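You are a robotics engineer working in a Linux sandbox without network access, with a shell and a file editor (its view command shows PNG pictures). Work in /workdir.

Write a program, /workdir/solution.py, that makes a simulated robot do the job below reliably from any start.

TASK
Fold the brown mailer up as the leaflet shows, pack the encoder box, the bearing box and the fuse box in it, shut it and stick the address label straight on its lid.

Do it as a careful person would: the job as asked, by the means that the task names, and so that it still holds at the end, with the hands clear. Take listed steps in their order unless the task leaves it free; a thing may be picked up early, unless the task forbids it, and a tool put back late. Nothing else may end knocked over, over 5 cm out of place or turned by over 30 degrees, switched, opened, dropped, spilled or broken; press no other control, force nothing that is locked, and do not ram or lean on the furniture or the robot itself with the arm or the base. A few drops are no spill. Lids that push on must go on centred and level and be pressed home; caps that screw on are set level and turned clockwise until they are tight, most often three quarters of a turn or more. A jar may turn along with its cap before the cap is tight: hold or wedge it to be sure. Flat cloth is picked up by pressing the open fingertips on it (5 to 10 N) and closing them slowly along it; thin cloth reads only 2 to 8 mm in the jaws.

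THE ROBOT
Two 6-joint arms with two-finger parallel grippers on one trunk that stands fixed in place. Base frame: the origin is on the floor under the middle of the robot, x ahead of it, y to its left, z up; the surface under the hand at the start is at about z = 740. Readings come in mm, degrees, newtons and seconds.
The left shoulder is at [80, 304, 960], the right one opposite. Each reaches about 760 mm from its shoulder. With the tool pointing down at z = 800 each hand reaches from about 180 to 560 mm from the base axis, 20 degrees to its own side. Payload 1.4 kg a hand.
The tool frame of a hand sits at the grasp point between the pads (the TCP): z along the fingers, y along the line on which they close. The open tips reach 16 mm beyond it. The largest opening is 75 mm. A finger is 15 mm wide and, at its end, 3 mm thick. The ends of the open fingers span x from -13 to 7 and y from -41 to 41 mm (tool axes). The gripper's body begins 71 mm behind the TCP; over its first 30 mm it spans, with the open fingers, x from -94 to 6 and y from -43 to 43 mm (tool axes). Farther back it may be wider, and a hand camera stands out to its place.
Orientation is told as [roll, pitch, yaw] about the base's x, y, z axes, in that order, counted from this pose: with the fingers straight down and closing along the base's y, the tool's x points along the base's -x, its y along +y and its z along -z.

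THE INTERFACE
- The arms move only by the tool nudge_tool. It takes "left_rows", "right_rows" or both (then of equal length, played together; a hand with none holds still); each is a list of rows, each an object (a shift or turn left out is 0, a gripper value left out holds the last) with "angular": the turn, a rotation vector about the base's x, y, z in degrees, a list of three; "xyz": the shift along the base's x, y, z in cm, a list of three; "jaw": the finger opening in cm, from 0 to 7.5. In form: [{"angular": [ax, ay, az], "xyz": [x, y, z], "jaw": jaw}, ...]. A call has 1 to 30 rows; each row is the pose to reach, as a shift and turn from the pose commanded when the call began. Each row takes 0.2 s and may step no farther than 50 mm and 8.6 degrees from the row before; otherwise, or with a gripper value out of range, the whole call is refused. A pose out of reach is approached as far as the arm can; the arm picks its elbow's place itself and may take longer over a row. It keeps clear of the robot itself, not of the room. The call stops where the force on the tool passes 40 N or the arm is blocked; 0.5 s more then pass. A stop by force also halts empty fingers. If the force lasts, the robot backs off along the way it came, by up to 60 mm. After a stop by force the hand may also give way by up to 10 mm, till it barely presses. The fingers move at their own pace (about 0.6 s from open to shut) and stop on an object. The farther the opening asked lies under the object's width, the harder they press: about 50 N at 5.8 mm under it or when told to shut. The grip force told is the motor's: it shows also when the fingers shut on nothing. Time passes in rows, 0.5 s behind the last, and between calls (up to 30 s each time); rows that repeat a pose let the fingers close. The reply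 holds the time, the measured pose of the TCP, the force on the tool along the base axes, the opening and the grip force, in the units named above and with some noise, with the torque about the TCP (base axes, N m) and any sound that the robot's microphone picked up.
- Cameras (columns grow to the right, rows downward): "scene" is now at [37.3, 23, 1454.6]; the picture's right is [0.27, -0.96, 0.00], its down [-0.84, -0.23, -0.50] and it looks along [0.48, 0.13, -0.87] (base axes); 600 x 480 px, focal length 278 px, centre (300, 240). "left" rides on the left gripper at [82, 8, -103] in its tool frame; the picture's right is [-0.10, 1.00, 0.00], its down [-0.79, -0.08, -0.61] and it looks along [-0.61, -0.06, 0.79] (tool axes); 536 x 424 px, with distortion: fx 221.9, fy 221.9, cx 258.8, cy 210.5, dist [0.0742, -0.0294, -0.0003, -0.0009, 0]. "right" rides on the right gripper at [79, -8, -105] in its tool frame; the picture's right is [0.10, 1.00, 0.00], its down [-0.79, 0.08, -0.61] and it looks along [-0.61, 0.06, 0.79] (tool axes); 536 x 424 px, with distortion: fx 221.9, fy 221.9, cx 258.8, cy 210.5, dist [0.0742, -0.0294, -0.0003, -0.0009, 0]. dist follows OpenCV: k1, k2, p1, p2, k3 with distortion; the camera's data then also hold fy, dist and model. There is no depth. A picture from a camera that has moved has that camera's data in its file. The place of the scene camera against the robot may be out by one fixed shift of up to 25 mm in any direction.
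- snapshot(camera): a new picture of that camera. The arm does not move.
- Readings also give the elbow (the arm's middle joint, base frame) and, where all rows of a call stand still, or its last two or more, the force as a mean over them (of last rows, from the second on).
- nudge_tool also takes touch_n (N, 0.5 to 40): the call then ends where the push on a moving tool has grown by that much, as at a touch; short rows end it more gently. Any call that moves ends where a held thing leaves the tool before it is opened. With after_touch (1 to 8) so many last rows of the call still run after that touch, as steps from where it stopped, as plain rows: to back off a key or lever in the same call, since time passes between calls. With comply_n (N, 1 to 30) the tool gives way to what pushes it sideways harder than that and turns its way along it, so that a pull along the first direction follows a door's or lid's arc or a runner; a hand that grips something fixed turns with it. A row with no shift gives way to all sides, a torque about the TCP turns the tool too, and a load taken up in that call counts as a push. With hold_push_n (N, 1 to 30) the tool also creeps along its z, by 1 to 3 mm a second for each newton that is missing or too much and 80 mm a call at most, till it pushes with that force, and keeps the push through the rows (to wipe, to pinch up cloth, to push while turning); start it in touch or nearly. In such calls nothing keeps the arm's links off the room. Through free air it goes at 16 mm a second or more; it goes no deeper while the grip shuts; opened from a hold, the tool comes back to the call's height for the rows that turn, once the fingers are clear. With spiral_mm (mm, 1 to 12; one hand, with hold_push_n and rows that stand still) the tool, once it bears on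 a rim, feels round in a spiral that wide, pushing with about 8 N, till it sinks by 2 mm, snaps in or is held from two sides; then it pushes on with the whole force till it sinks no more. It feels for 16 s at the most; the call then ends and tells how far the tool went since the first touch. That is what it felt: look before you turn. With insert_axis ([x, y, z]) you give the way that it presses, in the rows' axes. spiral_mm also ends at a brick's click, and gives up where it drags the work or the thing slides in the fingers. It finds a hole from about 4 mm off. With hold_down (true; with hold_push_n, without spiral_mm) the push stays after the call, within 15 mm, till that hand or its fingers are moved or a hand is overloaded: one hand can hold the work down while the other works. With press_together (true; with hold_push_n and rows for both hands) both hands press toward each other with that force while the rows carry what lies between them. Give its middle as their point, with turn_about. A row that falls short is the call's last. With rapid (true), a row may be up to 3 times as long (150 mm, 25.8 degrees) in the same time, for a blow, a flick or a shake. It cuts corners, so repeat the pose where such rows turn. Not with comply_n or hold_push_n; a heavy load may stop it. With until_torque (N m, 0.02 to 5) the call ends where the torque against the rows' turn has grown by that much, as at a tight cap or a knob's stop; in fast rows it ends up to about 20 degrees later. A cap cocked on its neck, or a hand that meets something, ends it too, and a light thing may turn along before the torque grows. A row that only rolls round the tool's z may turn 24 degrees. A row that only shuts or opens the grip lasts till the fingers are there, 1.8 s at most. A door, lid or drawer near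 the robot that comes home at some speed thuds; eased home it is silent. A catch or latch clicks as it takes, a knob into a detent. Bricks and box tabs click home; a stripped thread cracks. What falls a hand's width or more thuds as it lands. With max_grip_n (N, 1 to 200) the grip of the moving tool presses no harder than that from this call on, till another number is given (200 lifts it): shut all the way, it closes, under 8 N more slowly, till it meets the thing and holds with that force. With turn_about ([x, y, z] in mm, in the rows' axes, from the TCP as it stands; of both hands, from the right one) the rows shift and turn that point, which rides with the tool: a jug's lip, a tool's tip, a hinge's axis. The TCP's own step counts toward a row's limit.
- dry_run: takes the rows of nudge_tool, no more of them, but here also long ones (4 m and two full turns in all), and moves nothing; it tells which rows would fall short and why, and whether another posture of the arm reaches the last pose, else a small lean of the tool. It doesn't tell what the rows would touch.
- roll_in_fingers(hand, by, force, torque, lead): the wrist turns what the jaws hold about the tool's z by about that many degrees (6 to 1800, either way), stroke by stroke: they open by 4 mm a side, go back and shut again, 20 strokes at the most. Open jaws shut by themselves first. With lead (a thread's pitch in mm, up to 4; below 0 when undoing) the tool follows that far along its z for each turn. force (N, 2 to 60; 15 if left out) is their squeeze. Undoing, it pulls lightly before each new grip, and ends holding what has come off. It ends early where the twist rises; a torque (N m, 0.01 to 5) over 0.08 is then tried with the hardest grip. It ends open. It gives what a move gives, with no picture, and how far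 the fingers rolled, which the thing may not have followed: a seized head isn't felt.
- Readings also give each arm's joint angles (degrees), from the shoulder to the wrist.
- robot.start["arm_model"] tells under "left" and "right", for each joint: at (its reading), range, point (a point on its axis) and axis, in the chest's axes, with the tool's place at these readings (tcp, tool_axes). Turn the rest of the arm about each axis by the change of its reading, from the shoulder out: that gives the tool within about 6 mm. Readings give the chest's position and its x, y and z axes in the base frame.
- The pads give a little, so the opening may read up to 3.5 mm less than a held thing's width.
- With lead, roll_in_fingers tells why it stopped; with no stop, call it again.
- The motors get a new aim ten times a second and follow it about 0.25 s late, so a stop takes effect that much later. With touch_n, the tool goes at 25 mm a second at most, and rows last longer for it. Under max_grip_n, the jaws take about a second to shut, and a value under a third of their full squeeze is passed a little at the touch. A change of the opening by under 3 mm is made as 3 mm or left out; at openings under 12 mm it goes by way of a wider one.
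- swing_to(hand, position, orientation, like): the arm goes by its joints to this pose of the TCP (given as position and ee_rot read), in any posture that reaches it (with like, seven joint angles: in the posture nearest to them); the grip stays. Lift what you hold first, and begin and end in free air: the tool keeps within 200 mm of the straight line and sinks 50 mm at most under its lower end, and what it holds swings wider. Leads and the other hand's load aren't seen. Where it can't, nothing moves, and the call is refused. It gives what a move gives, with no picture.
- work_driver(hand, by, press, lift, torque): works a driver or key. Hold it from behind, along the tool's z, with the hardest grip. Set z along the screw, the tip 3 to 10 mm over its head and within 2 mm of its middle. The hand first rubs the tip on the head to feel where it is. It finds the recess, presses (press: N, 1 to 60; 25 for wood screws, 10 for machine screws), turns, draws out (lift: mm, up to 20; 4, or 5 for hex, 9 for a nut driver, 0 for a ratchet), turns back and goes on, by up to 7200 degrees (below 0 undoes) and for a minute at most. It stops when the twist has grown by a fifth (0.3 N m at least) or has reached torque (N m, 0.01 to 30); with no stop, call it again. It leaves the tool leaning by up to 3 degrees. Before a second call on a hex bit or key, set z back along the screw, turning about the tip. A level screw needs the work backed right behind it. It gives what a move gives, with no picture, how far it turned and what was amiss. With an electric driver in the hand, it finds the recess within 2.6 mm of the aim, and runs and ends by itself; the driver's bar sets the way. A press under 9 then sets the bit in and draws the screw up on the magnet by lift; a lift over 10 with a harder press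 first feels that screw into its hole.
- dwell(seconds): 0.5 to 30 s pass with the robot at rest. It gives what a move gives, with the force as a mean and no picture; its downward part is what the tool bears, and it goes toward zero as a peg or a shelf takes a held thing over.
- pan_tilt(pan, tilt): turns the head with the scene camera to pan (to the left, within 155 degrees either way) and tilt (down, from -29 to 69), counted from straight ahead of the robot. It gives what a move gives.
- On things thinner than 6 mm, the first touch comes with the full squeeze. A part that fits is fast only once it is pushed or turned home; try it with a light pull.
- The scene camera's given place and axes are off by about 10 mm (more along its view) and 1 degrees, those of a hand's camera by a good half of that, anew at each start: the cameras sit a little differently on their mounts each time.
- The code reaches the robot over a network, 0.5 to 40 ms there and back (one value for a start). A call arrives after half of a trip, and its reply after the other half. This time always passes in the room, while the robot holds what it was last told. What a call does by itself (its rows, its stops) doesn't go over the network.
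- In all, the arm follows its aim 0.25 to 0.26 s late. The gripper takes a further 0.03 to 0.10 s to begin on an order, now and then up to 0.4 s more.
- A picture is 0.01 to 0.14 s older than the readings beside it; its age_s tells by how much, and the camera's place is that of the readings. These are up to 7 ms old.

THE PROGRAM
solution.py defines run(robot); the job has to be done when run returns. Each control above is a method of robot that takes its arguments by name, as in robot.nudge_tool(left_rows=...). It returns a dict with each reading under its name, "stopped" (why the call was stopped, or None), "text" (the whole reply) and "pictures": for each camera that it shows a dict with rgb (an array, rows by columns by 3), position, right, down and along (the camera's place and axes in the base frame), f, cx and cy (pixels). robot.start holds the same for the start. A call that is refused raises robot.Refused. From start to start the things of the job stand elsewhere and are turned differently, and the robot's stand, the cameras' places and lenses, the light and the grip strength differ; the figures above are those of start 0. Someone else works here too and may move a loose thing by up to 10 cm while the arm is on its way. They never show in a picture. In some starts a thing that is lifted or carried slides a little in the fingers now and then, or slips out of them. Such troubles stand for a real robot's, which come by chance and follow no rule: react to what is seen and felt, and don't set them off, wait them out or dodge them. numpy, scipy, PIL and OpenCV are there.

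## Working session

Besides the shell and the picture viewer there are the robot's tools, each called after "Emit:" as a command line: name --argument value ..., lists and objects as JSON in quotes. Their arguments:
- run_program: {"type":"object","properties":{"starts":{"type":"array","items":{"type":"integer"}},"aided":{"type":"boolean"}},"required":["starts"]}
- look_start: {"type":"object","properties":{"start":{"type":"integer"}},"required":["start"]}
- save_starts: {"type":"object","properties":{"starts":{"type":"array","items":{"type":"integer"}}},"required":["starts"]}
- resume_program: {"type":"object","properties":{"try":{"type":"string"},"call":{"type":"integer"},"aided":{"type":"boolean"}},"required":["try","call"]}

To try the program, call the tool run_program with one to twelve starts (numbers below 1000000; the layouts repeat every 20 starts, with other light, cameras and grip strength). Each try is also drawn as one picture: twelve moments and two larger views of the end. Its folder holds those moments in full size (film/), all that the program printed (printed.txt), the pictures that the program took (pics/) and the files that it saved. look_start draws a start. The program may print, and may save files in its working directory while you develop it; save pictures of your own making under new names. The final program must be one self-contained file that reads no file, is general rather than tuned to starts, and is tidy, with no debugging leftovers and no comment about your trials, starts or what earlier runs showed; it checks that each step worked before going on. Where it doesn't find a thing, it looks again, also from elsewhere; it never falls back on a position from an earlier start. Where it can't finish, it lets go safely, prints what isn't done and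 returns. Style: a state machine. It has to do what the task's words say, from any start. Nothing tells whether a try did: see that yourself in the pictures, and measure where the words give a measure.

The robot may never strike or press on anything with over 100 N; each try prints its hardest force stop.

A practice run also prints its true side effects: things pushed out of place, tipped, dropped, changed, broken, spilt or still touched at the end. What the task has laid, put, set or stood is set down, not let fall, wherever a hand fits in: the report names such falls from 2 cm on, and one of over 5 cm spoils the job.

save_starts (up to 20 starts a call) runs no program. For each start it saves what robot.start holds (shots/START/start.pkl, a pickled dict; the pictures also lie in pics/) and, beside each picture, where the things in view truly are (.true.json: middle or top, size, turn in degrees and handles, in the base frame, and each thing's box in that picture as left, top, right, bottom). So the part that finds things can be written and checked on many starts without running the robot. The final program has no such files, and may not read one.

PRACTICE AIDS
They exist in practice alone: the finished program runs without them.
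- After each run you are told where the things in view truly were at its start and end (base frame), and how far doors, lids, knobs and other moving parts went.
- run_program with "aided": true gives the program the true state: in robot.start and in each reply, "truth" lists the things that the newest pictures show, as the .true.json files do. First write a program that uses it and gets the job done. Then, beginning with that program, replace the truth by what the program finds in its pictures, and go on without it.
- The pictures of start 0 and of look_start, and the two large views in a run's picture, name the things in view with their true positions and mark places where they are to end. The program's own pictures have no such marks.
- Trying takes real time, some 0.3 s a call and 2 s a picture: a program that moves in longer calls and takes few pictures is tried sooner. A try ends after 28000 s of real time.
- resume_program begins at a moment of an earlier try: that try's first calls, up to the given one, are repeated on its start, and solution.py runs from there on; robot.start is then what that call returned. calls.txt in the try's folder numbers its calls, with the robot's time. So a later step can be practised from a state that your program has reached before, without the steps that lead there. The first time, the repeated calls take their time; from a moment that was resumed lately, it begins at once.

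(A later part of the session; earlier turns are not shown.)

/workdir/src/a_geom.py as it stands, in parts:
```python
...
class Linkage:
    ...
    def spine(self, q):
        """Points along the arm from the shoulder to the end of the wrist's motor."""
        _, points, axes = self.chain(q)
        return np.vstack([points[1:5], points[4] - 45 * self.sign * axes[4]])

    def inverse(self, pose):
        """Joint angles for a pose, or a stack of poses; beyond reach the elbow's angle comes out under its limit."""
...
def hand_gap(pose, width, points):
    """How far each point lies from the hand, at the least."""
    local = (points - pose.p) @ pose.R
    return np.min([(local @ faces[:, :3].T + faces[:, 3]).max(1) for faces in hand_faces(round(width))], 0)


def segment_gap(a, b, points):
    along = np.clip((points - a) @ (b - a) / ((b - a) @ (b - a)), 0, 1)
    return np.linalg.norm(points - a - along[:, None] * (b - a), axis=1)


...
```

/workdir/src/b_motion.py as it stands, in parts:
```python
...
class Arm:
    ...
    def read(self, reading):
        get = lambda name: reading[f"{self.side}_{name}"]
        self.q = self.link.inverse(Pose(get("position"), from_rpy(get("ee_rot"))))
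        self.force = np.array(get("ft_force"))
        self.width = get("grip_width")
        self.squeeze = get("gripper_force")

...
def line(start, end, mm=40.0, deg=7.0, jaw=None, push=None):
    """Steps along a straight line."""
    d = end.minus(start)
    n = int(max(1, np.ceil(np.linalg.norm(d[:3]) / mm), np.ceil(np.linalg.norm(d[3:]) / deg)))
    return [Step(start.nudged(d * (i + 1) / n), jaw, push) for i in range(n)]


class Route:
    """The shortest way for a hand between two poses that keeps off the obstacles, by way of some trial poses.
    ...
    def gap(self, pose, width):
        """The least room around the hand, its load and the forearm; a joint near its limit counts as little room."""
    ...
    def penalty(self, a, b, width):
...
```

```bash
cd /workdir; grep -n -B3 -A3 'penalty \[[23]' v/fake3.txt | cut -c1-170; grep -c 'penalty \[[23]\| [23]....\]' runs/15[68]*/log.txt
```

```text
231- [308] open_lid: l[-40,94,221] e[0,0,0] w0.0 
232- [309] leave_wall: r[42,-50,87] e[0,0,0] w34.0 
233-== fold12 bend the tuck flap call 311 t=661 real=23 None
234:   ROUTE right penalty [2255.] ends [20. 18.]
235- [314] take_wall: r[40,-47,48] e[0,0,0] w14.0 
236- [315] take_wall: r[40,-47,48] e[0,0,0] w0.0 
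237- [316] take_wall: r[42,-50,42] e[2,-3,-6] w0.0 
238:   ROUTE left penalty [3036.] ends [20. 20.]
239- [318] bend_tuck: l[-35,115,180] e[0,0,0] w14.0 
240- [319] bend_tuck: l[-35,115,180] e[0,0,0] w0.0 
241- [320] bend_tuck: l[-35,122,82] e[0,0,0] w0.0 
runs/156_start0/log.txt:0
runs/156_start1/log.txt:0
runs/156_start2/log.txt:0
runs/156_start3/log.txt:0
runs/156_start4/log.txt:0
runs/156_start5/log.txt:0
runs/156_start6/log.txt:0
runs/156_start7/log.txt:0
runs/158_start10/log.txt:0
runs/158_start11/log.txt:0
runs/158_start12/log.txt:0
runs/158_start13/log.txt:0
runs/158_start14/log.txt:0
runs/158_start15/log.txt:0
runs/158_start16/log.txt:2
runs/158_start17/log.txt:1
runs/158_start18/log.txt:0
runs/158_start19/log.txt:0
runs/158_start8/log.txt:0
runs/158_start9/log.txt:0
```

```bash
cd /workdir; sed -n 1,200p fake.py | cut -c1-220
```

```text
import solution as S, sys, pickle, io
from vt import *
class Fake:
    class Refused(Exception): pass
    def __init__(s,start):
        s.start=dict(pickle.load(open(f'shots/{start}/start.pkl','rb'))); s.o={k:v for k,v in s.start.items() if k not in('pictures','truth')}; s.o['text']=''; s.o['stopped']=None
        s.P={a:Pose(s.o[a+'_position'],from_rpy(s.o[a+'_ee_rot'])) for a in SIDES}
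    def nudge_tool(s,**k):
        for a in SIDES:
            if a+'_rows' in k:
                rows=k[a+'_rows']; r=rows[-1]; s.P[a]=s.P[a].nudged(np.r_[np.array(r['xyz'])*10,r['angular']]); n=len(rows)
                s.o[a+'_position']=s.P[a].p; s.o[a+'_ee_rot']=Rotation.from_matrix(s.P[a].R@FINGERS_DOWN.T).as_euler('xyz',degrees=True)
                for r in rows:
                    if 'jaw' in r: s.o[a+'_grip_width']=r['jaw']*10
        s.o['clock']+=.2*n+.5; return dict(s.o)
    def dwell(s,seconds): s.o['clock']+=seconds; return dict(s.o)
S.PLAY[:]=1e-3; S.BACKLASH[:]=0; S.PLAY_PER_LOAD[:]=0; S.DROOP[:]=0; S.STIFFNESS[:]*=1
S.Rig.expect=S.Rig.expect_at=lambda *a:None
def obs(job,guesses,arms,spreads=(),shift=3): job.rig.mailer=guesses[0]
S.Job.still_there=lambda *a:True; S.Job.sight_label=lambda j,s:j.rig.table.label; S.Job.observe=obs; S.Job.sight_blank=lambda j:None; S.Job.lies_inside=lambda *a:True; S.Rig.look=lambda r,a:None
S.find_box=lambda v,n,near=None,table=None:S.JOB[0].rig.table.boxes[n]; S.Job.find_label=lambda j:j.rig.table.label; S.find_label=lambda v:S.JOB[0].rig.table.label
S.find_label_near=lambda v,f:f
S.checkpoint=lambda *a:None; S.DEV.update(stop=None,abort=True)
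for s in map(int,sys.argv[1:]):
    p,t=undump(glob.glob(f'runs/*_start{s}/survey.pkl')[0]); v=View(p); t={**tru(s),**t}
    v.balance(v.table_colour([440,0,740],(130,450))); o=t['brown mailer']; TB=Mailer([*o['centre'][:2],o['yaw']])
    v.doubt=np.array([15.]*3+[1.]*3); v=Fit([v],TB,doubts()).views[0]
    S.LOG[0]=open(f'v/fake{s}.txt','w'); r=Counting(Fake(s)); r.T={}; job=Job(r); S.JOB[:]=[job]; rig=job.rig; t0=time.time(); S.T0[0]=t0
    rig.play({a:line(a.goal,parked(a),jaw=75) for a in rig.arms.values()})
    for solid in rig.left.solids()+rig.right.solids(): v.hide(solid,10)
    job.views=[None]; rig.mailer=TB; rig.head=v.pose; rig.table=Table(v,TB,find_label(v),{n:find_box(v,n) for n in GOODS}); job.state='clear'
    try: job.run()
    except SystemExit: pass
    L=open(f'v/fake{s}.txt').read()
    print(s,job.state,job.fold_number,f't={r.clock:.0f} cpu={time.time()-t0:.0f} calls={r.n}','ways',L.count('WAY'),'LOW',L.count('LOW'),'ROUTE',L.count('ROUTE'),flush=True)
```

```bash
cd /workdir; cat > t36.py <<'E'
import sys; sys.argv=['x']
exec(open('fake.py').read().split('for s in map')[0])
old=S.Route.__init__
def new(r,arm,start,end,w,w2,ob,tb):
    t=time.time(); old(r,arm,start,end,w,w2,ob,tb); p=[r.penalty(x,y,w2 if i else w) for i,(x,y) in enumerate(zip(r.poses,r.poses[1:]))]
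    if max(p)>0:
        print(arm.side,start.p.round(),end.p.round(),w,w2,'t',round(time.time()-t,1))
        for st in line(start,end,20,8):
            pose=st.pose; pts,rad=ob[:,:3],ob[:,3]; sp=arm.link.spine(arm.link.inverse(pose))[1:]
            gs=np.array([segment_gap(a,b,pts)-36 for a,b in zip(sp,sp[1:])]+[hand_gap(pose,w,pts)])-rad; i,k=np.unravel_index(gs.argmin(),gs.shape)
            print('   ',pose.p.round(),round(r.gap(pose,w)),'part',i,'rad',rad[k],pts[k].round(),round(gs.min()))
S.Route.__init__=new
sys.argv=['x','3']
exec('for s in map'+open('fake.py').read().split('for s in map')[1])
E
python3 t36.py
```

```text
right [ 321.  -71. 1019.] [375. -22. 850.] 34.0 40 t 0.1
    [ 326.  -66. 1002.] 96 part 3 rad 8.0 [ 308.  117. 1115.] 96
    [332. -61. 986.] 106 part 3 rad 8.0 [ 308.  117. 1115.] 106
    [337. -56. 969.] 104 part 3 rad 1.5 [448.   5. 892.] 104
    [343. -51. 952.] 100 part 3 rad 1.5 [448.   5. 892.] 100
    [348. -46. 935.] 81 part 3 rad 1.5 [400. -53. 813.] 81
    [354. -41. 918.] 61 part 3 rad 1.5 [405. -50. 814.] 61
    [359. -36. 901.] 49 part 3 rad 1.5 [413. -33. 814.] 49
    [364. -31. 884.] 40 part 3 rad 1.5 [387. -36. 814.] 40
    [370. -26. 867.] 24 part 3 rad 1.5 [379. -26. 814.] 24
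    [375. -22. 850.] 16 part 3 rad 1.5 [371. -17. 814.] 16
left [ 322.  187. 1019.] [436. 182. 971.] 0.0 50 t 0.1
    [ 338.  186. 1012.] 76 part 3 rad 1.5 [431. 173. 942.] 76
    [ 355.  186. 1005.] 63 part 3 rad 1.5 [431. 173. 942.] 63
    [371. 185. 998.] 50 part 3 rad 1.5 [431. 173. 942.] 50
    [387. 184. 991.] 37 part 3 rad 1.5 [431. 173. 942.] 37
    [403. 184. 984.] 28 part 3 rad 1.5 [431. 173. 942.] 28
    [420. 183. 978.] 19 part 3 rad 1.5 [431. 173. 942.] 19
    [436. 182. 971.] 10 part 3 rad 1.5 [431. 173. 942.] 10
The mailer is folded, packed, shut and labelled.
3 done 13 t=892 cpu=30 calls=431 ways 8 LOW 0 ROUTE 7
```

Emit:
run_program --starts '[8,10,11,12,13,14,16,18]' --aided true

```text
start 8: the program ran to its end; ended at 1268 s after 786 calls; force stops 0; side effects: none; picture: runs/159_start8/film.png
truly, at the start (base frame, mm): brown mailer middle [494.0, 6.0, 741.0], turned 116.0 degrees; encoder box middle [477.0, 416.0, 748.0], turned 19.0 degrees; brown mailer inside top [491.0, 4.0, 743.0], turned 116.0 degrees; bearing box middle [465.0, 257.0, 748.0], turned 20.0 degrees; fuse box middle [589.0, 306.0, 748.0], turned 149.0 degrees; address label middle [405.0, -310.0, 815.0], turned -86.0 degrees; label feeder middle [452.0, -307.0, 777.0], turned -86.0 degrees; brown mailer left lid wing middle [392.0, -158.0, 741.0], turned to 0.0 degrees (shut 90.0, open 0.0); brown mailer left back ear middle [466.0, -124.0, 741.0], turned to 0.0 degrees (shut 90.0, open 0.0); brown mailer left inner wall middle [582.0, -178.0, 741.0], turned to -0.0 degrees (shut 90.0, open 0.0); brown mailer tuck flap middle [276.0, -98.0, 741.0], turned to -0.0 degrees (shut 90.0, open 0.0); brown mailer left wall top middle [565.0, -143.0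, 741.0], turned to -0.0 degrees (shut 90.0, open 0.0); brown mailer right inner wall middle [406.0, 190.0, 741.0], turned to -0.0 degrees (shut 90.0, open 0.0)
truly, at the end (base frame, mm): brown mailer middle [416.0, 38.0, 742.0], turned -51.0 degrees; encoder box middle [427.0, 52.0, 751.0], turned -50.0 degrees; brown mailer inside top [419.0, 41.0, 743.0], turned -51.0 degrees; bearing box middle [427.0, 57.0, 767.0], turned -51.0 degrees; fuse box middle [432.0, 56.0, 783.0], turned 129.0 degrees; address label middle [405.0, -310.0, 815.0], turned -86.0 degrees; label feeder middle [452.0, -307.0, 777.0], turned -86.0 degrees; brown mailer left lid wing middle [383.0, 114.0, 858.0], turned to 83.6 degrees (shut 90.0, open 0.0)
truly, parts that move: brown mailer left lid wing turns from 90 (shut) to 0 (open) degrees: 0 at the start, 0 to 172 on the way, 83.6 at the end; brown mailer left back ear turns from 90 (shut) to 0 (open) degrees: 0 at the start, 0 to 113.6 on the way, 89.4 at the end; brown mailer left inner wall turns from 90 (shut) to 0 (open) degrees: -0 at the start, -0.1 to 98.3 on the way, 89.5 at the end; brown mailer tuck flap turns from 90 (shut) to 0 (open) degrees: -0 at the start, -0 to 156.6 on the way, 85.5 at the end; brown mailer left wall top turns from 90 (shut) to 0 (open) degrees: -0 at the start, -0.5 to 128.2 on the way, 89.9 at the end; brown mailer right inner wall turns from 90 (shut) to 0 (open) degrees: -0 at the start, -0 to 99.7 on the way, 84.3 at the end; brown mailer back wall turns from 90 (shut) to 0 (open) degrees: -0 at the start, -0 to 128.1 on the way, 89.5 at the end; brown mailer right back ear turns from 90 (shut) to 0 (open) degrees: 0 at the start, 0 to 113.9 on the way, 89.4 at the end
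shut: the lid is not shut
shut: the mailer has been moved
shut: the lid is not shut
shut: the mailer has been moved
Gave up in the state 'shut'. Not done: shut the lid, stick the label on.
END shut 13 3 t=1268 M[416.  38. -51.] F=89 B=90 T=86 Lo=90 Lt=90 Li=90 Lfe=89 Lbe=89 Lw=84 Ro=90 Rt=95 Ri=84 Rfe=89 Rbe=89 Rw=73

start 10: the program ran to its end; ended at 1237 s after 746 calls; force stops 0; side effects: none; picture: runs/159_start10/film.png
truly, at the start (base frame, mm): brown mailer middle [554.0, -13.0, 741.0], turned 86.0 degrees; encoder box middle [501.0, 313.0, 748.0], turned 49.0 degrees; brown mailer inside top [550.0, -12.0, 743.0], turned 86.0 degrees; bearing box middle [361.0, 230.0, 748.0], turned 39.0 degrees; fuse box middle [665.0, 416.0, 748.0], turned -168.0 degrees; address label middle [354.0, -393.0, 815.0], turned -95.0 degrees; brown mailer left lid wing middle [385.0, -105.0, 741.0], turned to 0.0 degrees (shut 90.0, open 0.0); brown mailer tuck flap middle [313.0, 3.0, 741.0], turned to -0.0 degrees (shut 90.0, open 0.0); brown mailer lid middle [390.0, -2.0, 741.0], turned to -0.0 degrees (shut 90.0, open 0.0); brown mailer left back ear middle [466.0, -112.0, 741.0], turned to 0.0 degrees (shut 90.0, open 0.0); brown mailer back wall middle [471.0, -7.0, 741.0], turned to -0.0 degrees (shut 90.0, open 0.0); brown mailer right lid wing middle [398.0, 101.0, 741.0], turned to 0.0 degrees (shut 90.0, open 0.0); brown mailer left outer wall middle [546.0, -137.0, 741.0], turned to -0.0 degrees (shut 90.0, open 0.0); brown mailer left wall top middle [543.0, -177.0, 741.0], turned to -0.0 degrees (shut 90.0, open 0.0); brown mailer left inner wall middle [541.0, -216.0, 741.0], turned to -0.0 degrees (shut 90.0, open 0.0); brown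 mailer right back ear middle [480.0, 98.0, 741.0], turned to 0.0 degrees (shut 90.0, open 0.0)
truly, at the end (base frame, mm): brown mailer middle [405.0, 34.0, 742.0], turned -52.0 degrees; encoder box middle [405.0, 41.0, 751.0], turned -53.0 degrees; bearing box middle [402.0, 43.0, 767.0], turned -53.0 degrees; fuse box middle [405.0, 39.0, 783.0], turned 127.0 degrees; address label middle [354.0, -393.0, 815.0], turned -95.0 degrees; label feeder middle [401.0, -397.0, 777.0], turned -95.0 degrees; brown mailer left lid wing middle [373.0, 105.0, 857.0], turned to 91.9 degrees (shut 90.0, open 0.0)
truly, parts that move: brown mailer left lid wing turns from 90 (shut) to 0 (open) degrees: 0 at the start, 0 to 172 on the way, 91.9 at the end; brown mailer tuck flap turns from 90 (shut) to 0 (open) degrees: -0 at the start, -0 to 156.2 on the way, 87.6 at the end; brown mailer lid turns from 90 (shut) to 0 (open) degrees: -0 at the start, -102.8 to 19.8 on the way, 2.9 at the end; brown mailer left back ear turns from 90 (shut) to 0 (open) degrees: 0 at the start, 0 to 112.5 on the way, 89.4 at the end; brown mailer back wall turns from 90 (shut) to 0 (open) degrees: -0 at the start, -0 to 128.4 on the way, 90 at the end; brown mailer right lid wing turns from 90 (shut) to 0 (open) degrees: 0 at the start, 0 to 172 on the way, 74.1 at the end; brown mailer left outer wall turns from 90 (shut) to 0 (open) degrees: -0 at the start, -0.1 to 105.2 on the way, 89.6 at the end; brown mailer left wall top turns from 90 (shut) to 0 (open) degrees: -0 at the start, -0.6 to 126.9 on the way, 89.9 at the end
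shut: the lid is not shut
shut: the mailer does not look as it should
shut: the mailer has been moved
shut: the mailer has been moved
Gave up in the state 'shut'. Not done: shut the lid, stick the label on.
END shut 13 3 t=1236 M[405.  34. -52.] F=90 B=90 Lid=3 T=88 Lo=90 Lt=90 Li=90 Lfe=89 Lbe=89 Lw=92 Ro=90 Rt=95 Ri=84 Rfe=89 Rbe=89 Rw=74

start 11: the program ran to its end; ended at 1282 s after 765 calls; force stops 0; side effects: none; picture: runs/159_start11/film.png
truly, at the start (base frame, mm): brown mailer middle [411.0, -59.0, 741.0], turned 147.0 degrees; encoder box middle [429.0, 241.0, 748.0], turned -105.0 degrees; brown mailer inside top [409.0, -62.0, 743.0], turned 147.0 degrees; bearing box middle [534.0, 372.0, 748.0], turned -104.0 degrees; fuse box middle [617.0, 143.0, 748.0], turned 40.0 degrees; address label middle [439.0, -431.0, 815.0], turned -53.0 degrees; brown mailer right back ear middle [279.0, -70.0, 741.0], turned to 0.0 degrees (shut 90.0, open 0.0); brown mailer back wall middle [366.0, -129.0, 741.0], turned to -0.0 degrees (shut 90.0, open 0.0); brown mailer right lid wing middle [236.0, -140.0, 741.0], turned to 0.0 degrees (shut 90.0, open 0.0); brown mailer lid middle [322.0, -197.0, 741.0], turned to -0.0 degrees (shut 90.0, open 0.0); brown mailer right outer wall middle [306.0, 9.0, 741.0], turned to -0.0 degrees (shut 90.0, open 0.0); brown mailer right wall top middle [273.0, 31.0, 741.0], turned to -0.0 degrees (shut 90.0, open 0.0); brown mailer left back ear middle [455.0, -184.0, 741.0], turned to 0.0 degrees (shut 90.0, open 0.0); brown mailer tuck flap middle [280.0, -262.0, 741.0], turned to -0.0 degrees (shut 90.0, open 0.0); brown mailer left lid wing middle [409.0, -252.0, 741.0], turned to 0.0 degrees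 (shut 90.0, open 0.0); brown mailer right inner wall middle [240.0, 52.0, 741.0], turned to -0.0 degrees (shut 90.0, open 0.0)
truly, at the end (base frame, mm): brown mailer middle [410.0, 41.0, 741.0], turned -55.0 degrees; encoder box middle [413.0, 46.0, 751.0], turned 125.0 degrees; bearing box middle [411.0, 46.0, 767.0], turned 125.0 degrees; fuse box middle [416.0, 42.0, 783.0], turned -56.0 degrees; address label middle [439.0, -431.0, 815.0], turned -53.0 degrees; label feeder middle [476.0, -403.0, 777.0], turned -53.0 degrees; brown mailer left lid wing middle [381.0, 113.0, 856.0], turned to 92.9 degrees (shut 90.0, open 0.0); brown mailer left wall top middle [362.0, 111.0, 815.0], turned to 89.3 degrees (shut 90.0, open 0.0)
truly, parts that move: brown mailer right back ear turns from 90 (shut) to 0 (open) degrees: 0 at the start, 0 to 112.1 on the way, 89.4 at the end; brown mailer back wall turns from 90 (shut) to 0 (open) degrees: -0 at the start, -0 to 129 on the way, 89.5 at the end; brown mailer right lid wing turns from 90 (shut) to 0 (open) degrees: 0 at the start, 0 to 172 on the way, 74.5 at the end; brown mailer lid turns from 90 (shut) to 0 (open) degrees: -0 at the start, -103.2 to 19.9 on the way, 5.3 at the end; brown mailer right outer wall turns from 90 (shut) to 0 (open) degrees: -0 at the start, -0.3 to 104.2 on the way, 89.6 at the end; brown mailer right wall top turns from 90 (shut) to 0 (open) degrees: -0 at the start, -0.3 to 124.4 on the way, 95.1 at the end; brown mailer left back ear turns from 90 (shut) to 0 (open) degrees: 0 at the start, 0 to 110.4 on the way, 89.4 at the end; brown mailer tuck flap turns from 90 (shut) to 0 (open) degrees: -0 at the start, -0 to 156.8 on the way, 87.5 at the end
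shut: the lid is not shut
shut: the mailer has been moved
shut: the mailer has been moved
shut: the mailer has been moved
Gave up in the state 'shut'. Not done: shut the lid, stick the label on.
END shut 13 3 t=1282 M[410.  41. -55.] F=89 B=90 Lid=5 T=88 Lo=90 Lt=89 Li=90 Lfe=89 Lbe=89 Lw=93 Ro=90 Rt=95 Ri=84 Rfe=89 Rbe=89 Rw=74

start 12: the program ran to its end; ended at 800 s after 481 calls; force stops 0; side effects: none; picture: runs/159_start12/film.png
truly, at the start (base frame, mm): brown mailer middle [374.0, 130.0, 741.0], turned -83.0 degrees; encoder box middle [611.0, 399.0, 748.0], turned 62.0 degrees; brown mailer inside top [378.0, 131.0, 743.0], turned -83.0 degrees; bearing box middle [361.0, 525.0, 748.0], turned 134.0 degrees; fuse box middle [603.0, 305.0, 748.0], turned -9.0 degrees; address label middle [492.0, -137.0, 815.0], turned -90.0 degrees; brown mailer right front ear middle [305.0, 16.0, 741.0], turned to -0.0 degrees (shut 90.0, open 0.0); brown mailer right outer wall middle [388.0, 6.0, 741.0], turned to -0.0 degrees (shut 90.0, open 0.0); brown mailer right wall top middle [393.0, -34.0, 741.0], turned to -0.0 degrees (shut 90.0, open 0.0); brown mailer right inner wall middle [398.0, -72.0, 741.0], turned to -0.0 degrees (shut 90.0, open 0.0); brown mailer front wall middle [292.0, 121.0, 741.0], turned to -0.0 degrees (shut 90.0, open 0.0); brown mailer left front ear middle [281.0, 225.0, 741.0], turned to -0.0 degrees (shut 90.0, open 0.0); brown mailer left wall top middle [355.0, 294.0, 741.0], turned to -0.0 degrees (shut 90.0, open 0.0); brown mailer left inner wall middle [350.0, 333.0, 741.0], turned to -0.0 degrees (shut 90.0, open 0.0); brown mailer left outer wall middle [359.0, 254.0, 741.0], turned to -0.0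 degrees (shut 90.0, open 0.0); brown mailer right back ear middle [467.0, 35.0, 741.0], turned to 0.0 degrees (shut 90.0, open 0.0)
truly, at the end (base frame, mm): brown mailer middle [365.0, 58.0, 741.0], turned 0.0 degrees; encoder box middle [407.0, 612.0, 748.0], turned 42.0 degrees; brown mailer inside top [365.0, 62.0, 743.0], turned 0.0 degrees; bearing box middle [361.0, 525.0, 748.0], turned 134.0 degrees; fuse box middle [468.0, 524.0, 748.0], turned 29.0 degrees; address label middle [492.0, -137.0, 815.0], turned -90.0 degrees; brown mailer left lid wing middle [262.0, 99.0, 858.0], turned to 0.5 degrees (shut 90.0, open 0.0); brown mailer lid middle [366.0, 98.0, 859.0], turned to 4.8 degrees (shut 90.0, open 0.0); brown mailer tuck flap middle [366.0, 84.0, 935.0], turned to 11.2 degrees (shut 90.0, open 0.0)
truly, parts that move: brown mailer right front ear turns from 90 (shut) to 0 (open) degrees: -0 at the start, -0 to 111.6 on the way, 89.4 at the end; brown mailer right outer wall turns from 90 (shut) to 0 (open) degrees: -0 at the start, -0.1 to 104.7 on the way, 88.1 at the end; brown mailer right wall top turns from 90 (shut) to 0 (open) degrees: -0 at the start, -0.1 to 126.3 on the way, 87.1 at the end; brown mailer right inner wall turns from 90 (shut) to 0 (open) degrees: -0 at the start, -0.1 to 94.3 on the way, 92.3 at the end; brown mailer front wall turns from 90 (shut) to 0 (open) degrees: -0 at the start, -0 to 110.1 on the way, 91 at the end; brown mailer left front ear turns from 90 (shut) to 0 (open) degrees: -0 at the start, -0 to 111.9 on the way, 89.4 at the end; brown mailer left wall top turns from 90 (shut) to 0 (open) degrees: -0 at the start, -0.1 to 130.3 on the way, 87.1 at the end; brown mailer left inner wall turns from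 90 (shut) to 0 (open) degrees: -0 at the start, -0.1 to 98.9 on the way, 92.3 at the end
fold: there is no place to fold the right wing
fold: there is no place to fold the right wing
fold: there is no place to fold the right wing
fold: there is no place to fold the right wing
Gave up in the state 'fold'. Not done: fold the right wing, fold the left wing, open the lid, bend the tuck flap, pack the encoder box, pack the bearing box, pack the fuse box, shut the lid, stick the label on.
END fold 9 0 t=800 M[365.  58.   0.] F=91 B=91 Lid=5 T=11 Lo=90 Lt=87 Li=92 Lfe=89 Lbe=89 Ro=88 Rt=87 Ri=92 Rfe=89 Rbe=89

start 13: the program ran to its end; ended at 1368 s after 804 calls; force stops 0; side effects: none; picture: runs/159_start13/film.png
truly, at the start (base frame, mm): brown mailer middle [312.0, 77.0, 741.0], turned -59.0 degrees; encoder box middle [260.0, 490.0, 748.0], turned 56.0 degrees; brown mailer inside top [316.0, 79.0, 743.0], turned -59.0 degrees; bearing box middle [429.0, 453.0, 748.0], turned -19.0 degrees; fuse box middle [505.0, 344.0, 748.0], turned 80.0 degrees; address label middle [379.0, -223.0, 815.0], turned -104.0 degrees; brown mailer front wall middle [241.0, 34.0, 741.0], turned to -0.0 degrees (shut 90.0, open 0.0); brown mailer right front ear middle [296.0, -56.0, 741.0], turned to -0.0 degrees (shut 90.0, open 0.0); brown mailer right outer wall middle [376.0, -31.0, 741.0], turned to -0.0 degrees (shut 90.0, open 0.0); brown mailer left front ear middle [189.0, 126.0, 741.0], turned to -0.0 degrees (shut 90.0, open 0.0); brown mailer right wall top middle [397.0, -65.0, 741.0], turned to -0.0 degrees (shut 90.0, open 0.0); brown mailer back wall middle [384.0, 119.0, 741.0], turned to -0.0 degrees (shut 90.0, open 0.0); brown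 mailer left inner wall middle [208.0, 252.0, 741.0], turned to -0.0 degrees (shut 90.0, open 0.0); brown mailer right back ear middle [436.0, 28.0, 741.0], turned to 0.0 degrees (shut 90.0, open 0.0); brown mailer left outer wall middle [249.0, 184.0, 741.0], turned to -0.0 degrees (shut 90.0, open 0.0); brown mailer left wall top middle [228.0, 218.0, 741.0], turned to -0.0 degrees (shut 90.0, open 0.0)
truly, at the end (base frame, mm): brown mailer middle [421.0, -35.0, 741.0], turned -29.0 degrees; encoder box middle [420.0, -26.0, 751.0], turned -31.0 degrees; bearing box middle [418.0, -24.0, 767.0], turned -31.0 degrees; fuse box middle [423.0, -27.0, 783.0], turned -30.0 degrees; address label middle [379.0, -223.0, 815.0], turned -104.0 degrees; label feeder middle [425.0, -234.0, 777.0], turned -104.0 degrees
truly, parts that move: brown mailer front wall turns from 90 (shut) to 0 (open) degrees: -0 at the start, -0 to 112.2 on the way, 89.5 at the end; brown mailer right front ear turns from 90 (shut) to 0 (open) degrees: -0 at the start, -0 to 111.2 on the way, 89.4 at the end; brown mailer right outer wall turns from 90 (shut) to 0 (open) degrees: -0 at the start, -0.2 to 104.8 on the way, 89.6 at the end; brown mailer left front ear turns from 90 (shut) to 0 (open) degrees: -0 at the start, -0 to 112.4 on the way, 89.4 at the end; brown mailer right wall top turns from 90 (shut) to 0 (open) degrees: -0 at the start, -0.4 to 131.2 on the way, 95 at the end; brown mailer back wall turns from 90 (shut) to 0 (open) degrees: -0 at the start, -0 to 128.8 on the way, 91 at the end; brown mailer left inner wall turns from 90 (shut) to 0 (open) degrees: -0 at the start, -0 to 98.1 on the way, 89.6 at the end; brown mailer right back ear turns from 90 (shut) to 0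 (open) degrees: 0 at the start, 0 to 110.8 on the way, 89.4 at the end
clear: the left hand holds 40 mm instead of 46 to 55
fold: a move fell short
shut: the lid is not shut
shut: the mailer has been moved
shut: the mailer has been moved
shut: the mailer has been moved
Gave up in the state 'shut'. Not done: shut the lid, stick the label on.
END shut 13 3 t=1368 M[421. -35. -29.] F=90 B=91 Lid=5 T=85 Lo=90 Lt=90 Li=90 Lfe=89 Lbe=89 Lw=92 Ro=90 Rt=95 Ri=84 Rfe=89 Rbe=89 Rw=74

start 14: the program ran to its end; ended at 812 s after 491 calls; force stops 1, the hardest at 40 N; side effects: none; picture: runs/159_start14/film.png
truly, at the start (base frame, mm): brown mailer middle [236.0, -8.0, 741.0], turned -89.0 degrees; encoder box middle [221.0, 291.0, 748.0], turned 124.0 degrees; brown mailer inside top [240.0, -8.0, 743.0], turned -89.0 degrees; bearing box middle [405.0, 459.0, 748.0], turned 178.0 degrees; fuse box middle [351.0, 372.0, 748.0], turned 5.0 degrees; address label middle [464.0, -269.0, 815.0], turned -56.0 degrees; brown mailer back wall middle [319.0, -7.0, 741.0], turned to -0.0 degrees (shut 90.0, open 0.0); brown mailer front wall middle [153.0, -10.0, 741.0], turned to -0.0 degrees (shut 90.0, open 0.0); brown mailer right back ear middle [319.0, -112.0, 741.0], turned to 0.0 degrees (shut 90.0, open 0.0); brown mailer left back ear middle [315.0, 99.0, 741.0], turned to 0.0 degrees (shut 90.0, open 0.0); brown mailer right outer wall middle [238.0, -133.0, 741.0], turned to -0.0 degrees (shut 90.0, open 0.0); brown mailer left outer wall middle [233.0, 117.0, 741.0], turned to -0.0 degrees (shut 90.0, open 0.0); brown mailer lid middle [400.0, -5.0, 741.0], turned to -0.0 degrees (shut 90.0, open 0.0); brown mailer right front ear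 middle [156.0, -115.0, 741.0], turned to -0.0 degrees (shut 90.0, open 0.0); brown mailer left front ear middle [152.0, 96.0, 741.0], turned to -0.0 degrees (shut 90.0, open 0.0); brown mailer right wall top middle [239.0, -173.0, 741.0], turned to -0.0 degrees (shut 90.0, open 0.0)
truly, at the end (base frame, mm): brown mailer middle [430.0, 16.0, 776.0], turned 91.0 degrees; encoder box middle [300.0, 432.0, 748.0], turned 28.0 degrees; brown mailer inside top [427.0, 16.0, 774.0], turned 91.0 degrees; bearing box middle [405.0, 459.0, 748.0], turned 178.0 degrees; fuse box middle [272.0, 537.0, 748.0], turned 47.0 degrees; address label middle [464.0, -269.0, 815.0], turned -56.0 degrees; label feeder middle [503.0, -243.0, 777.0], turned -56.0 degrees; brown mailer right wall top middle [382.0, 145.0, 818.0], turned to 64.4 degrees (shut 90.0, open 0.0); brown mailer right inner wall middle [360.0, 119.0, 838.0], turned to 12.3 degrees (shut 90.0, open 0.0)
truly, parts that move: brown mailer back wall turns from 90 (shut) to 0 (open) degrees: -0 at the start, -0.1 to 130.5 on the way, 48.6 at the end; brown mailer front wall turns from 90 (shut) to 0 (open) degrees: -0 at the start, -0 to 112.9 on the way, 47.2 at the end; brown mailer right back ear turns from 90 (shut) to 0 (open) degrees: 0 at the start, -0.1 to 113.4 on the way, 62 at the end; brown mailer left back ear turns from 90 (shut) to 0 (open) degrees: 0 at the start, 0 to 111 on the way, 87.8 at the end; brown mailer right outer wall turns from 90 (shut) to 0 (open) degrees: -0 at the start, -0.1 to 105.5 on the way, 54.1 at the end; brown mailer left outer wall turns from 90 (shut) to 0 (open) degrees: -0 at the start, -0.1 to 104.3 on the way, 87.9 at the end; brown mailer lid turns from 90 (shut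) to 0 (open) degrees: -0 at the start, -8.5 to 1.2 on the way, -0.7 at the end; brown mailer right front ear turns from 90 (shut) to 0 (open) degrees: -0 at the start, -0 to 112.5 on the way, 61.5 at the end
fold: a move was cut short (stopped in row 8 (left hand): the force on the tool passed its limit at 40 N (the readings are from after the stop); the commanded pose is now the measured one)
fold: a move fell short
fold: the mailer does not look as it should
fold: the mailer does not look as it should
fold: the mailer does not look as it should
Gave up in the state 'fold'. Not done: roll the right side in, set the walls upright, fold the right wing, fold the left wing, open the lid, bend the tuck flap, pack the encoder box, pack the bearing box, pack the fuse box, shut the lid, stick the label on.
END fold 7 0 t=812 M[430.  16.  91.] t48 F=47 B=49 T=19 Lo=88 Lt=91 Li=89 Lfe=88 Lbe=88 Ro=54 Rt=64 Ri=12 Rfe=62 Rbe=62

start 16: the program ran to its end; ended at 1432 s after 895 calls; force stops 0; side effects: none; picture: runs/159_start16/film.png
truly, at the start (base frame, mm): brown mailer middle [424.0, -104.0, 741.0], turned 179.0 degrees; encoder box middle [401.0, 241.0, 748.0], turned 130.0 degrees; brown mailer inside top [424.0, -108.0, 743.0], turned 179.0 degrees; bearing box middle [367.0, 131.0, 748.0], turned 64.0 degrees; fuse box middle [461.0, 330.0, 748.0], turned 0.0 degrees; address label middle [489.0, -390.0, 815.0], turned -117.0 degrees; brown mailer right outer wall middle [299.0, -101.0, 741.0], turned to -0.0 degrees (shut 90.0, open 0.0); brown mailer right wall top middle [259.0, -100.0, 741.0], turned to -0.0 degrees (shut 90.0, open 0.0); brown mailer right back ear middle [317.0, -183.0, 741.0], turned to 0.0 degrees (shut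 90.0, open 0.0); brown mailer right inner wall middle [220.0, -99.0, 741.0], turned to -0.0 degrees (shut 90.0, open 0.0); brown mailer right front ear middle [321.0, -20.0, 741.0], turned to -0.0 degrees (shut 90.0, open 0.0); brown mailer back wall middle [422.0, -187.0, 741.0], turned to -0.0 degrees (shut 90.0, open 0.0); brown mailer right lid wing middle [317.0, -264.0, 741.0], turned to 0.0 degrees (shut 90.0, open 0.0); brown mailer front wall middle [426.0, -22.0, 741.0], turned to -0.0 degrees (shut 90.0, open 0.0); brown mailer lid middle [420.0, -269.0, 741.0], turned to -0.0 degrees (shut 90.0, open 0.0); brown mailer left back ear middle [527.0, -188.0, 741.0], turned to 0.0 degrees (shut 90.0, open 0.0)
truly, at the end (base frame, mm): brown mailer middle [403.0, 29.0, 741.0], turned -53.0 degrees; encoder box middle [414.0, 44.0, 751.0], turned 127.0 degrees; brown mailer inside top [406.0, 31.0, 743.0], turned -53.0 degrees; bearing box middle [412.0, 50.0, 767.0], turned -53.0 degrees; fuse box middle [420.0, 44.0, 783.0], turned -53.0 degrees; address label middle [489.0, -390.0, 815.0], turned -117.0 degrees; label feeder middle [530.0, -412.0, 777.0], turned -117.0 degrees; brown mailer left lid wing middle [374.0, 101.0, 858.0], turned to 92.9 degrees (shut 90.0, open 0.0)
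truly, parts that move: brown mailer right outer wall turns from 90 (shut) to 0 (open) degrees: -0 at the start, -0.3 to 102.7 on the way, 89.6 at the end; brown mailer right wall top turns from 90 (shut) to 0 (open) degrees: -0 at the start, -0.1 to 112.9 on the way, 95 at the end; brown mailer right back ear turns from 90 (shut) to 0 (open) degrees: 0 at the start, 0 to 113.7 on the way, 89.4 at the end; brown mailer right inner wall turns from 90 (shut) to 0 (open) degrees: -0 at the start, -0 to 103.4 on the way, 84.4 at the end; brown mailer right front ear turns from 90 (shut) to 0 (open) degrees: -0 at the start, -0.1 to 109.6 on the way, 89.4 at the end; brown mailer back wall turns from 90 (shut) to 0 (open) degrees: -0 at the start, -0.1 to 127.8 on the way, 89.4 at the end; brown mailer right lid wing turns from 90 (shut) to 0 (open) degrees: 0 at the start, 0 to 172 on the way, 74.9 at the end; brown mailer front wall turns from 90 (shut) to 0 (open) degrees: -0 at the start, -0.1 to 111.7 on the way, 89.4 at the end
fold: failed to crack the tuck flap
fold: failed to crack the front wall
pack: the left hand holds 0 mm instead of 36 to 45
shut: the lid is not shut
shut: the mailer has been moved
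shut: the lid is not shut
shut: the mailer has been moved
Gave up in the state 'shut'. Not done: shut the lid, stick the label on.
END shut 13 3 t=1432 M[403.  29. -53.] F=89 B=89 T=90 Lo=90 Lt=90 Li=89 Lfe=89 Lbe=89 Lw=93 Ro=90 Rt=95 Ri=84 Rfe=89 Rbe=89 Rw=75

start 18: the program ran to its end; ended at 1293 s after 804 calls; force stops 0; side effects: none; picture: runs/159_start18/film.png
truly, at the start (base frame, mm): brown mailer middle [464.0, -8.0, 741.0], turned -32.0 degrees; encoder box middle [299.0, 261.0, 748.0], turned 104.0 degrees; brown mailer inside top [466.0, -5.0, 743.0], turned -32.0 degrees; bearing box middle [569.0, 388.0, 748.0], turned 168.0 degrees; fuse box middle [472.0, 344.0, 748.0], turned -89.0 degrees; address label middle [427.0, -339.0, 815.0], turned -67.0 degrees; label feeder middle [470.0, -320.0, 777.0], turned -67.0 degrees; brown mailer left inner wall middle [291.0, 100.0, 741.0], turned to -0.0 degrees (shut 90.0, open 0.0); brown mailer left back ear middle [417.0, 117.0, 741.0], turned to 0.0 degrees (shut 90.0, open 0.0); brown mailer left lid wing middle [462.0, 185.0, 741.0], turned to 0.0 degrees (shut 90.0, open 0.0); brown mailer left wall top middle [324.0, 79.0, 741.0], turned to -0.0 degrees (shut 90.0, open 0.0); brown mailer left outer wall middle [358.0, 58.0, 741.0], turned to -0.0 degrees (shut 90.0, open 0.0); brown mailer back wall middle [508.0, 63.0, 741.0], turned to -0.0 degrees (shut 90.0, open 0.0); brown mailer lid middle [551.0, 132.0, 741.0], turned to -0.0 degrees (shut 90.0, open 0.0); brown mailer left front ear middle [331.0, -21.0, 741.0], turned to -0.0 degrees (shut 90.0, open 0.0); brown mailer tuck flap middle [592.0, 198.0, 741.0], turned to -0.0 degrees (shut 90.0, open 0.0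)
truly, at the end (base frame, mm): brown mailer middle [434.0, 29.0, 741.0], turned -49.0 degrees; encoder box middle [446.0, 44.0, 751.0], turned -49.0 degrees; brown mailer inside top [437.0, 32.0, 743.0], turned -49.0 degrees; bearing box middle [446.0, 48.0, 767.0], turned 131.0 degrees; fuse box middle [452.0, 46.0, 783.0], turned 131.0 degrees; address label middle [427.0, -339.0, 815.0], turned -67.0 degrees; label feeder middle [470.0, -320.0, 777.0], turned -67.0 degrees; brown mailer left lid wing middle [399.0, 109.0, 860.0], turned to 76.8 degrees (shut 90.0, open 0.0)
truly, parts that move: brown mailer left inner wall turns from 90 (shut) to 0 (open) degrees: -0 at the start, -0 to 98.6 on the way, 90.3 at the end; brown mailer left back ear turns from 90 (shut) to 0 (open) degrees: 0 at the start, 0 to 111.2 on the way, 89.4 at the end; brown mailer left lid wing turns from 90 (shut) to 0 (open) degrees: 0 at the start, 0 to 172 on the way, 76.8 at the end; brown mailer left wall top turns from 90 (shut) to 0 (open) degrees: -0 at the start, -0.3 to 128 on the way, 89.2 at the end; brown mailer left outer wall turns from 90 (shut) to 0 (open) degrees: -0 at the start, -0.1 to 104.5 on the way, 89.6 at the end; brown mailer back wall turns from 90 (shut) to 0 (open) degrees: -0 at the start, -0 to 128.3 on the way, 89.2 at the end; brown mailer lid turns from 90 (shut) to 0 (open) degrees: -0 at the start, -102.4 to 24.2 on the way, -4.6 at the end; brown mailer left front ear turns from 90 (shut) to 0 (open) degrees: -0 at the start, -0 to 110.4 on the way, 89.4 at the end
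shut: the lid is not shut
shut: the mailer has been moved
shut: the lid is not shut
shut: the lid is not shut
Gave up in the state 'shut'. Not done: shut the lid, stick the label on.
END shut 13 3 t=1293 M[434.  29. -49.] F=89 B=89 Lid=-5 T=80 Lo=90 Lt=89 Li=90 Lfe=89 Lbe=89 Lw=77 Ro=90 Rt=95 Ri=84 Rfe=89 Rbe=89 Rw=74
```

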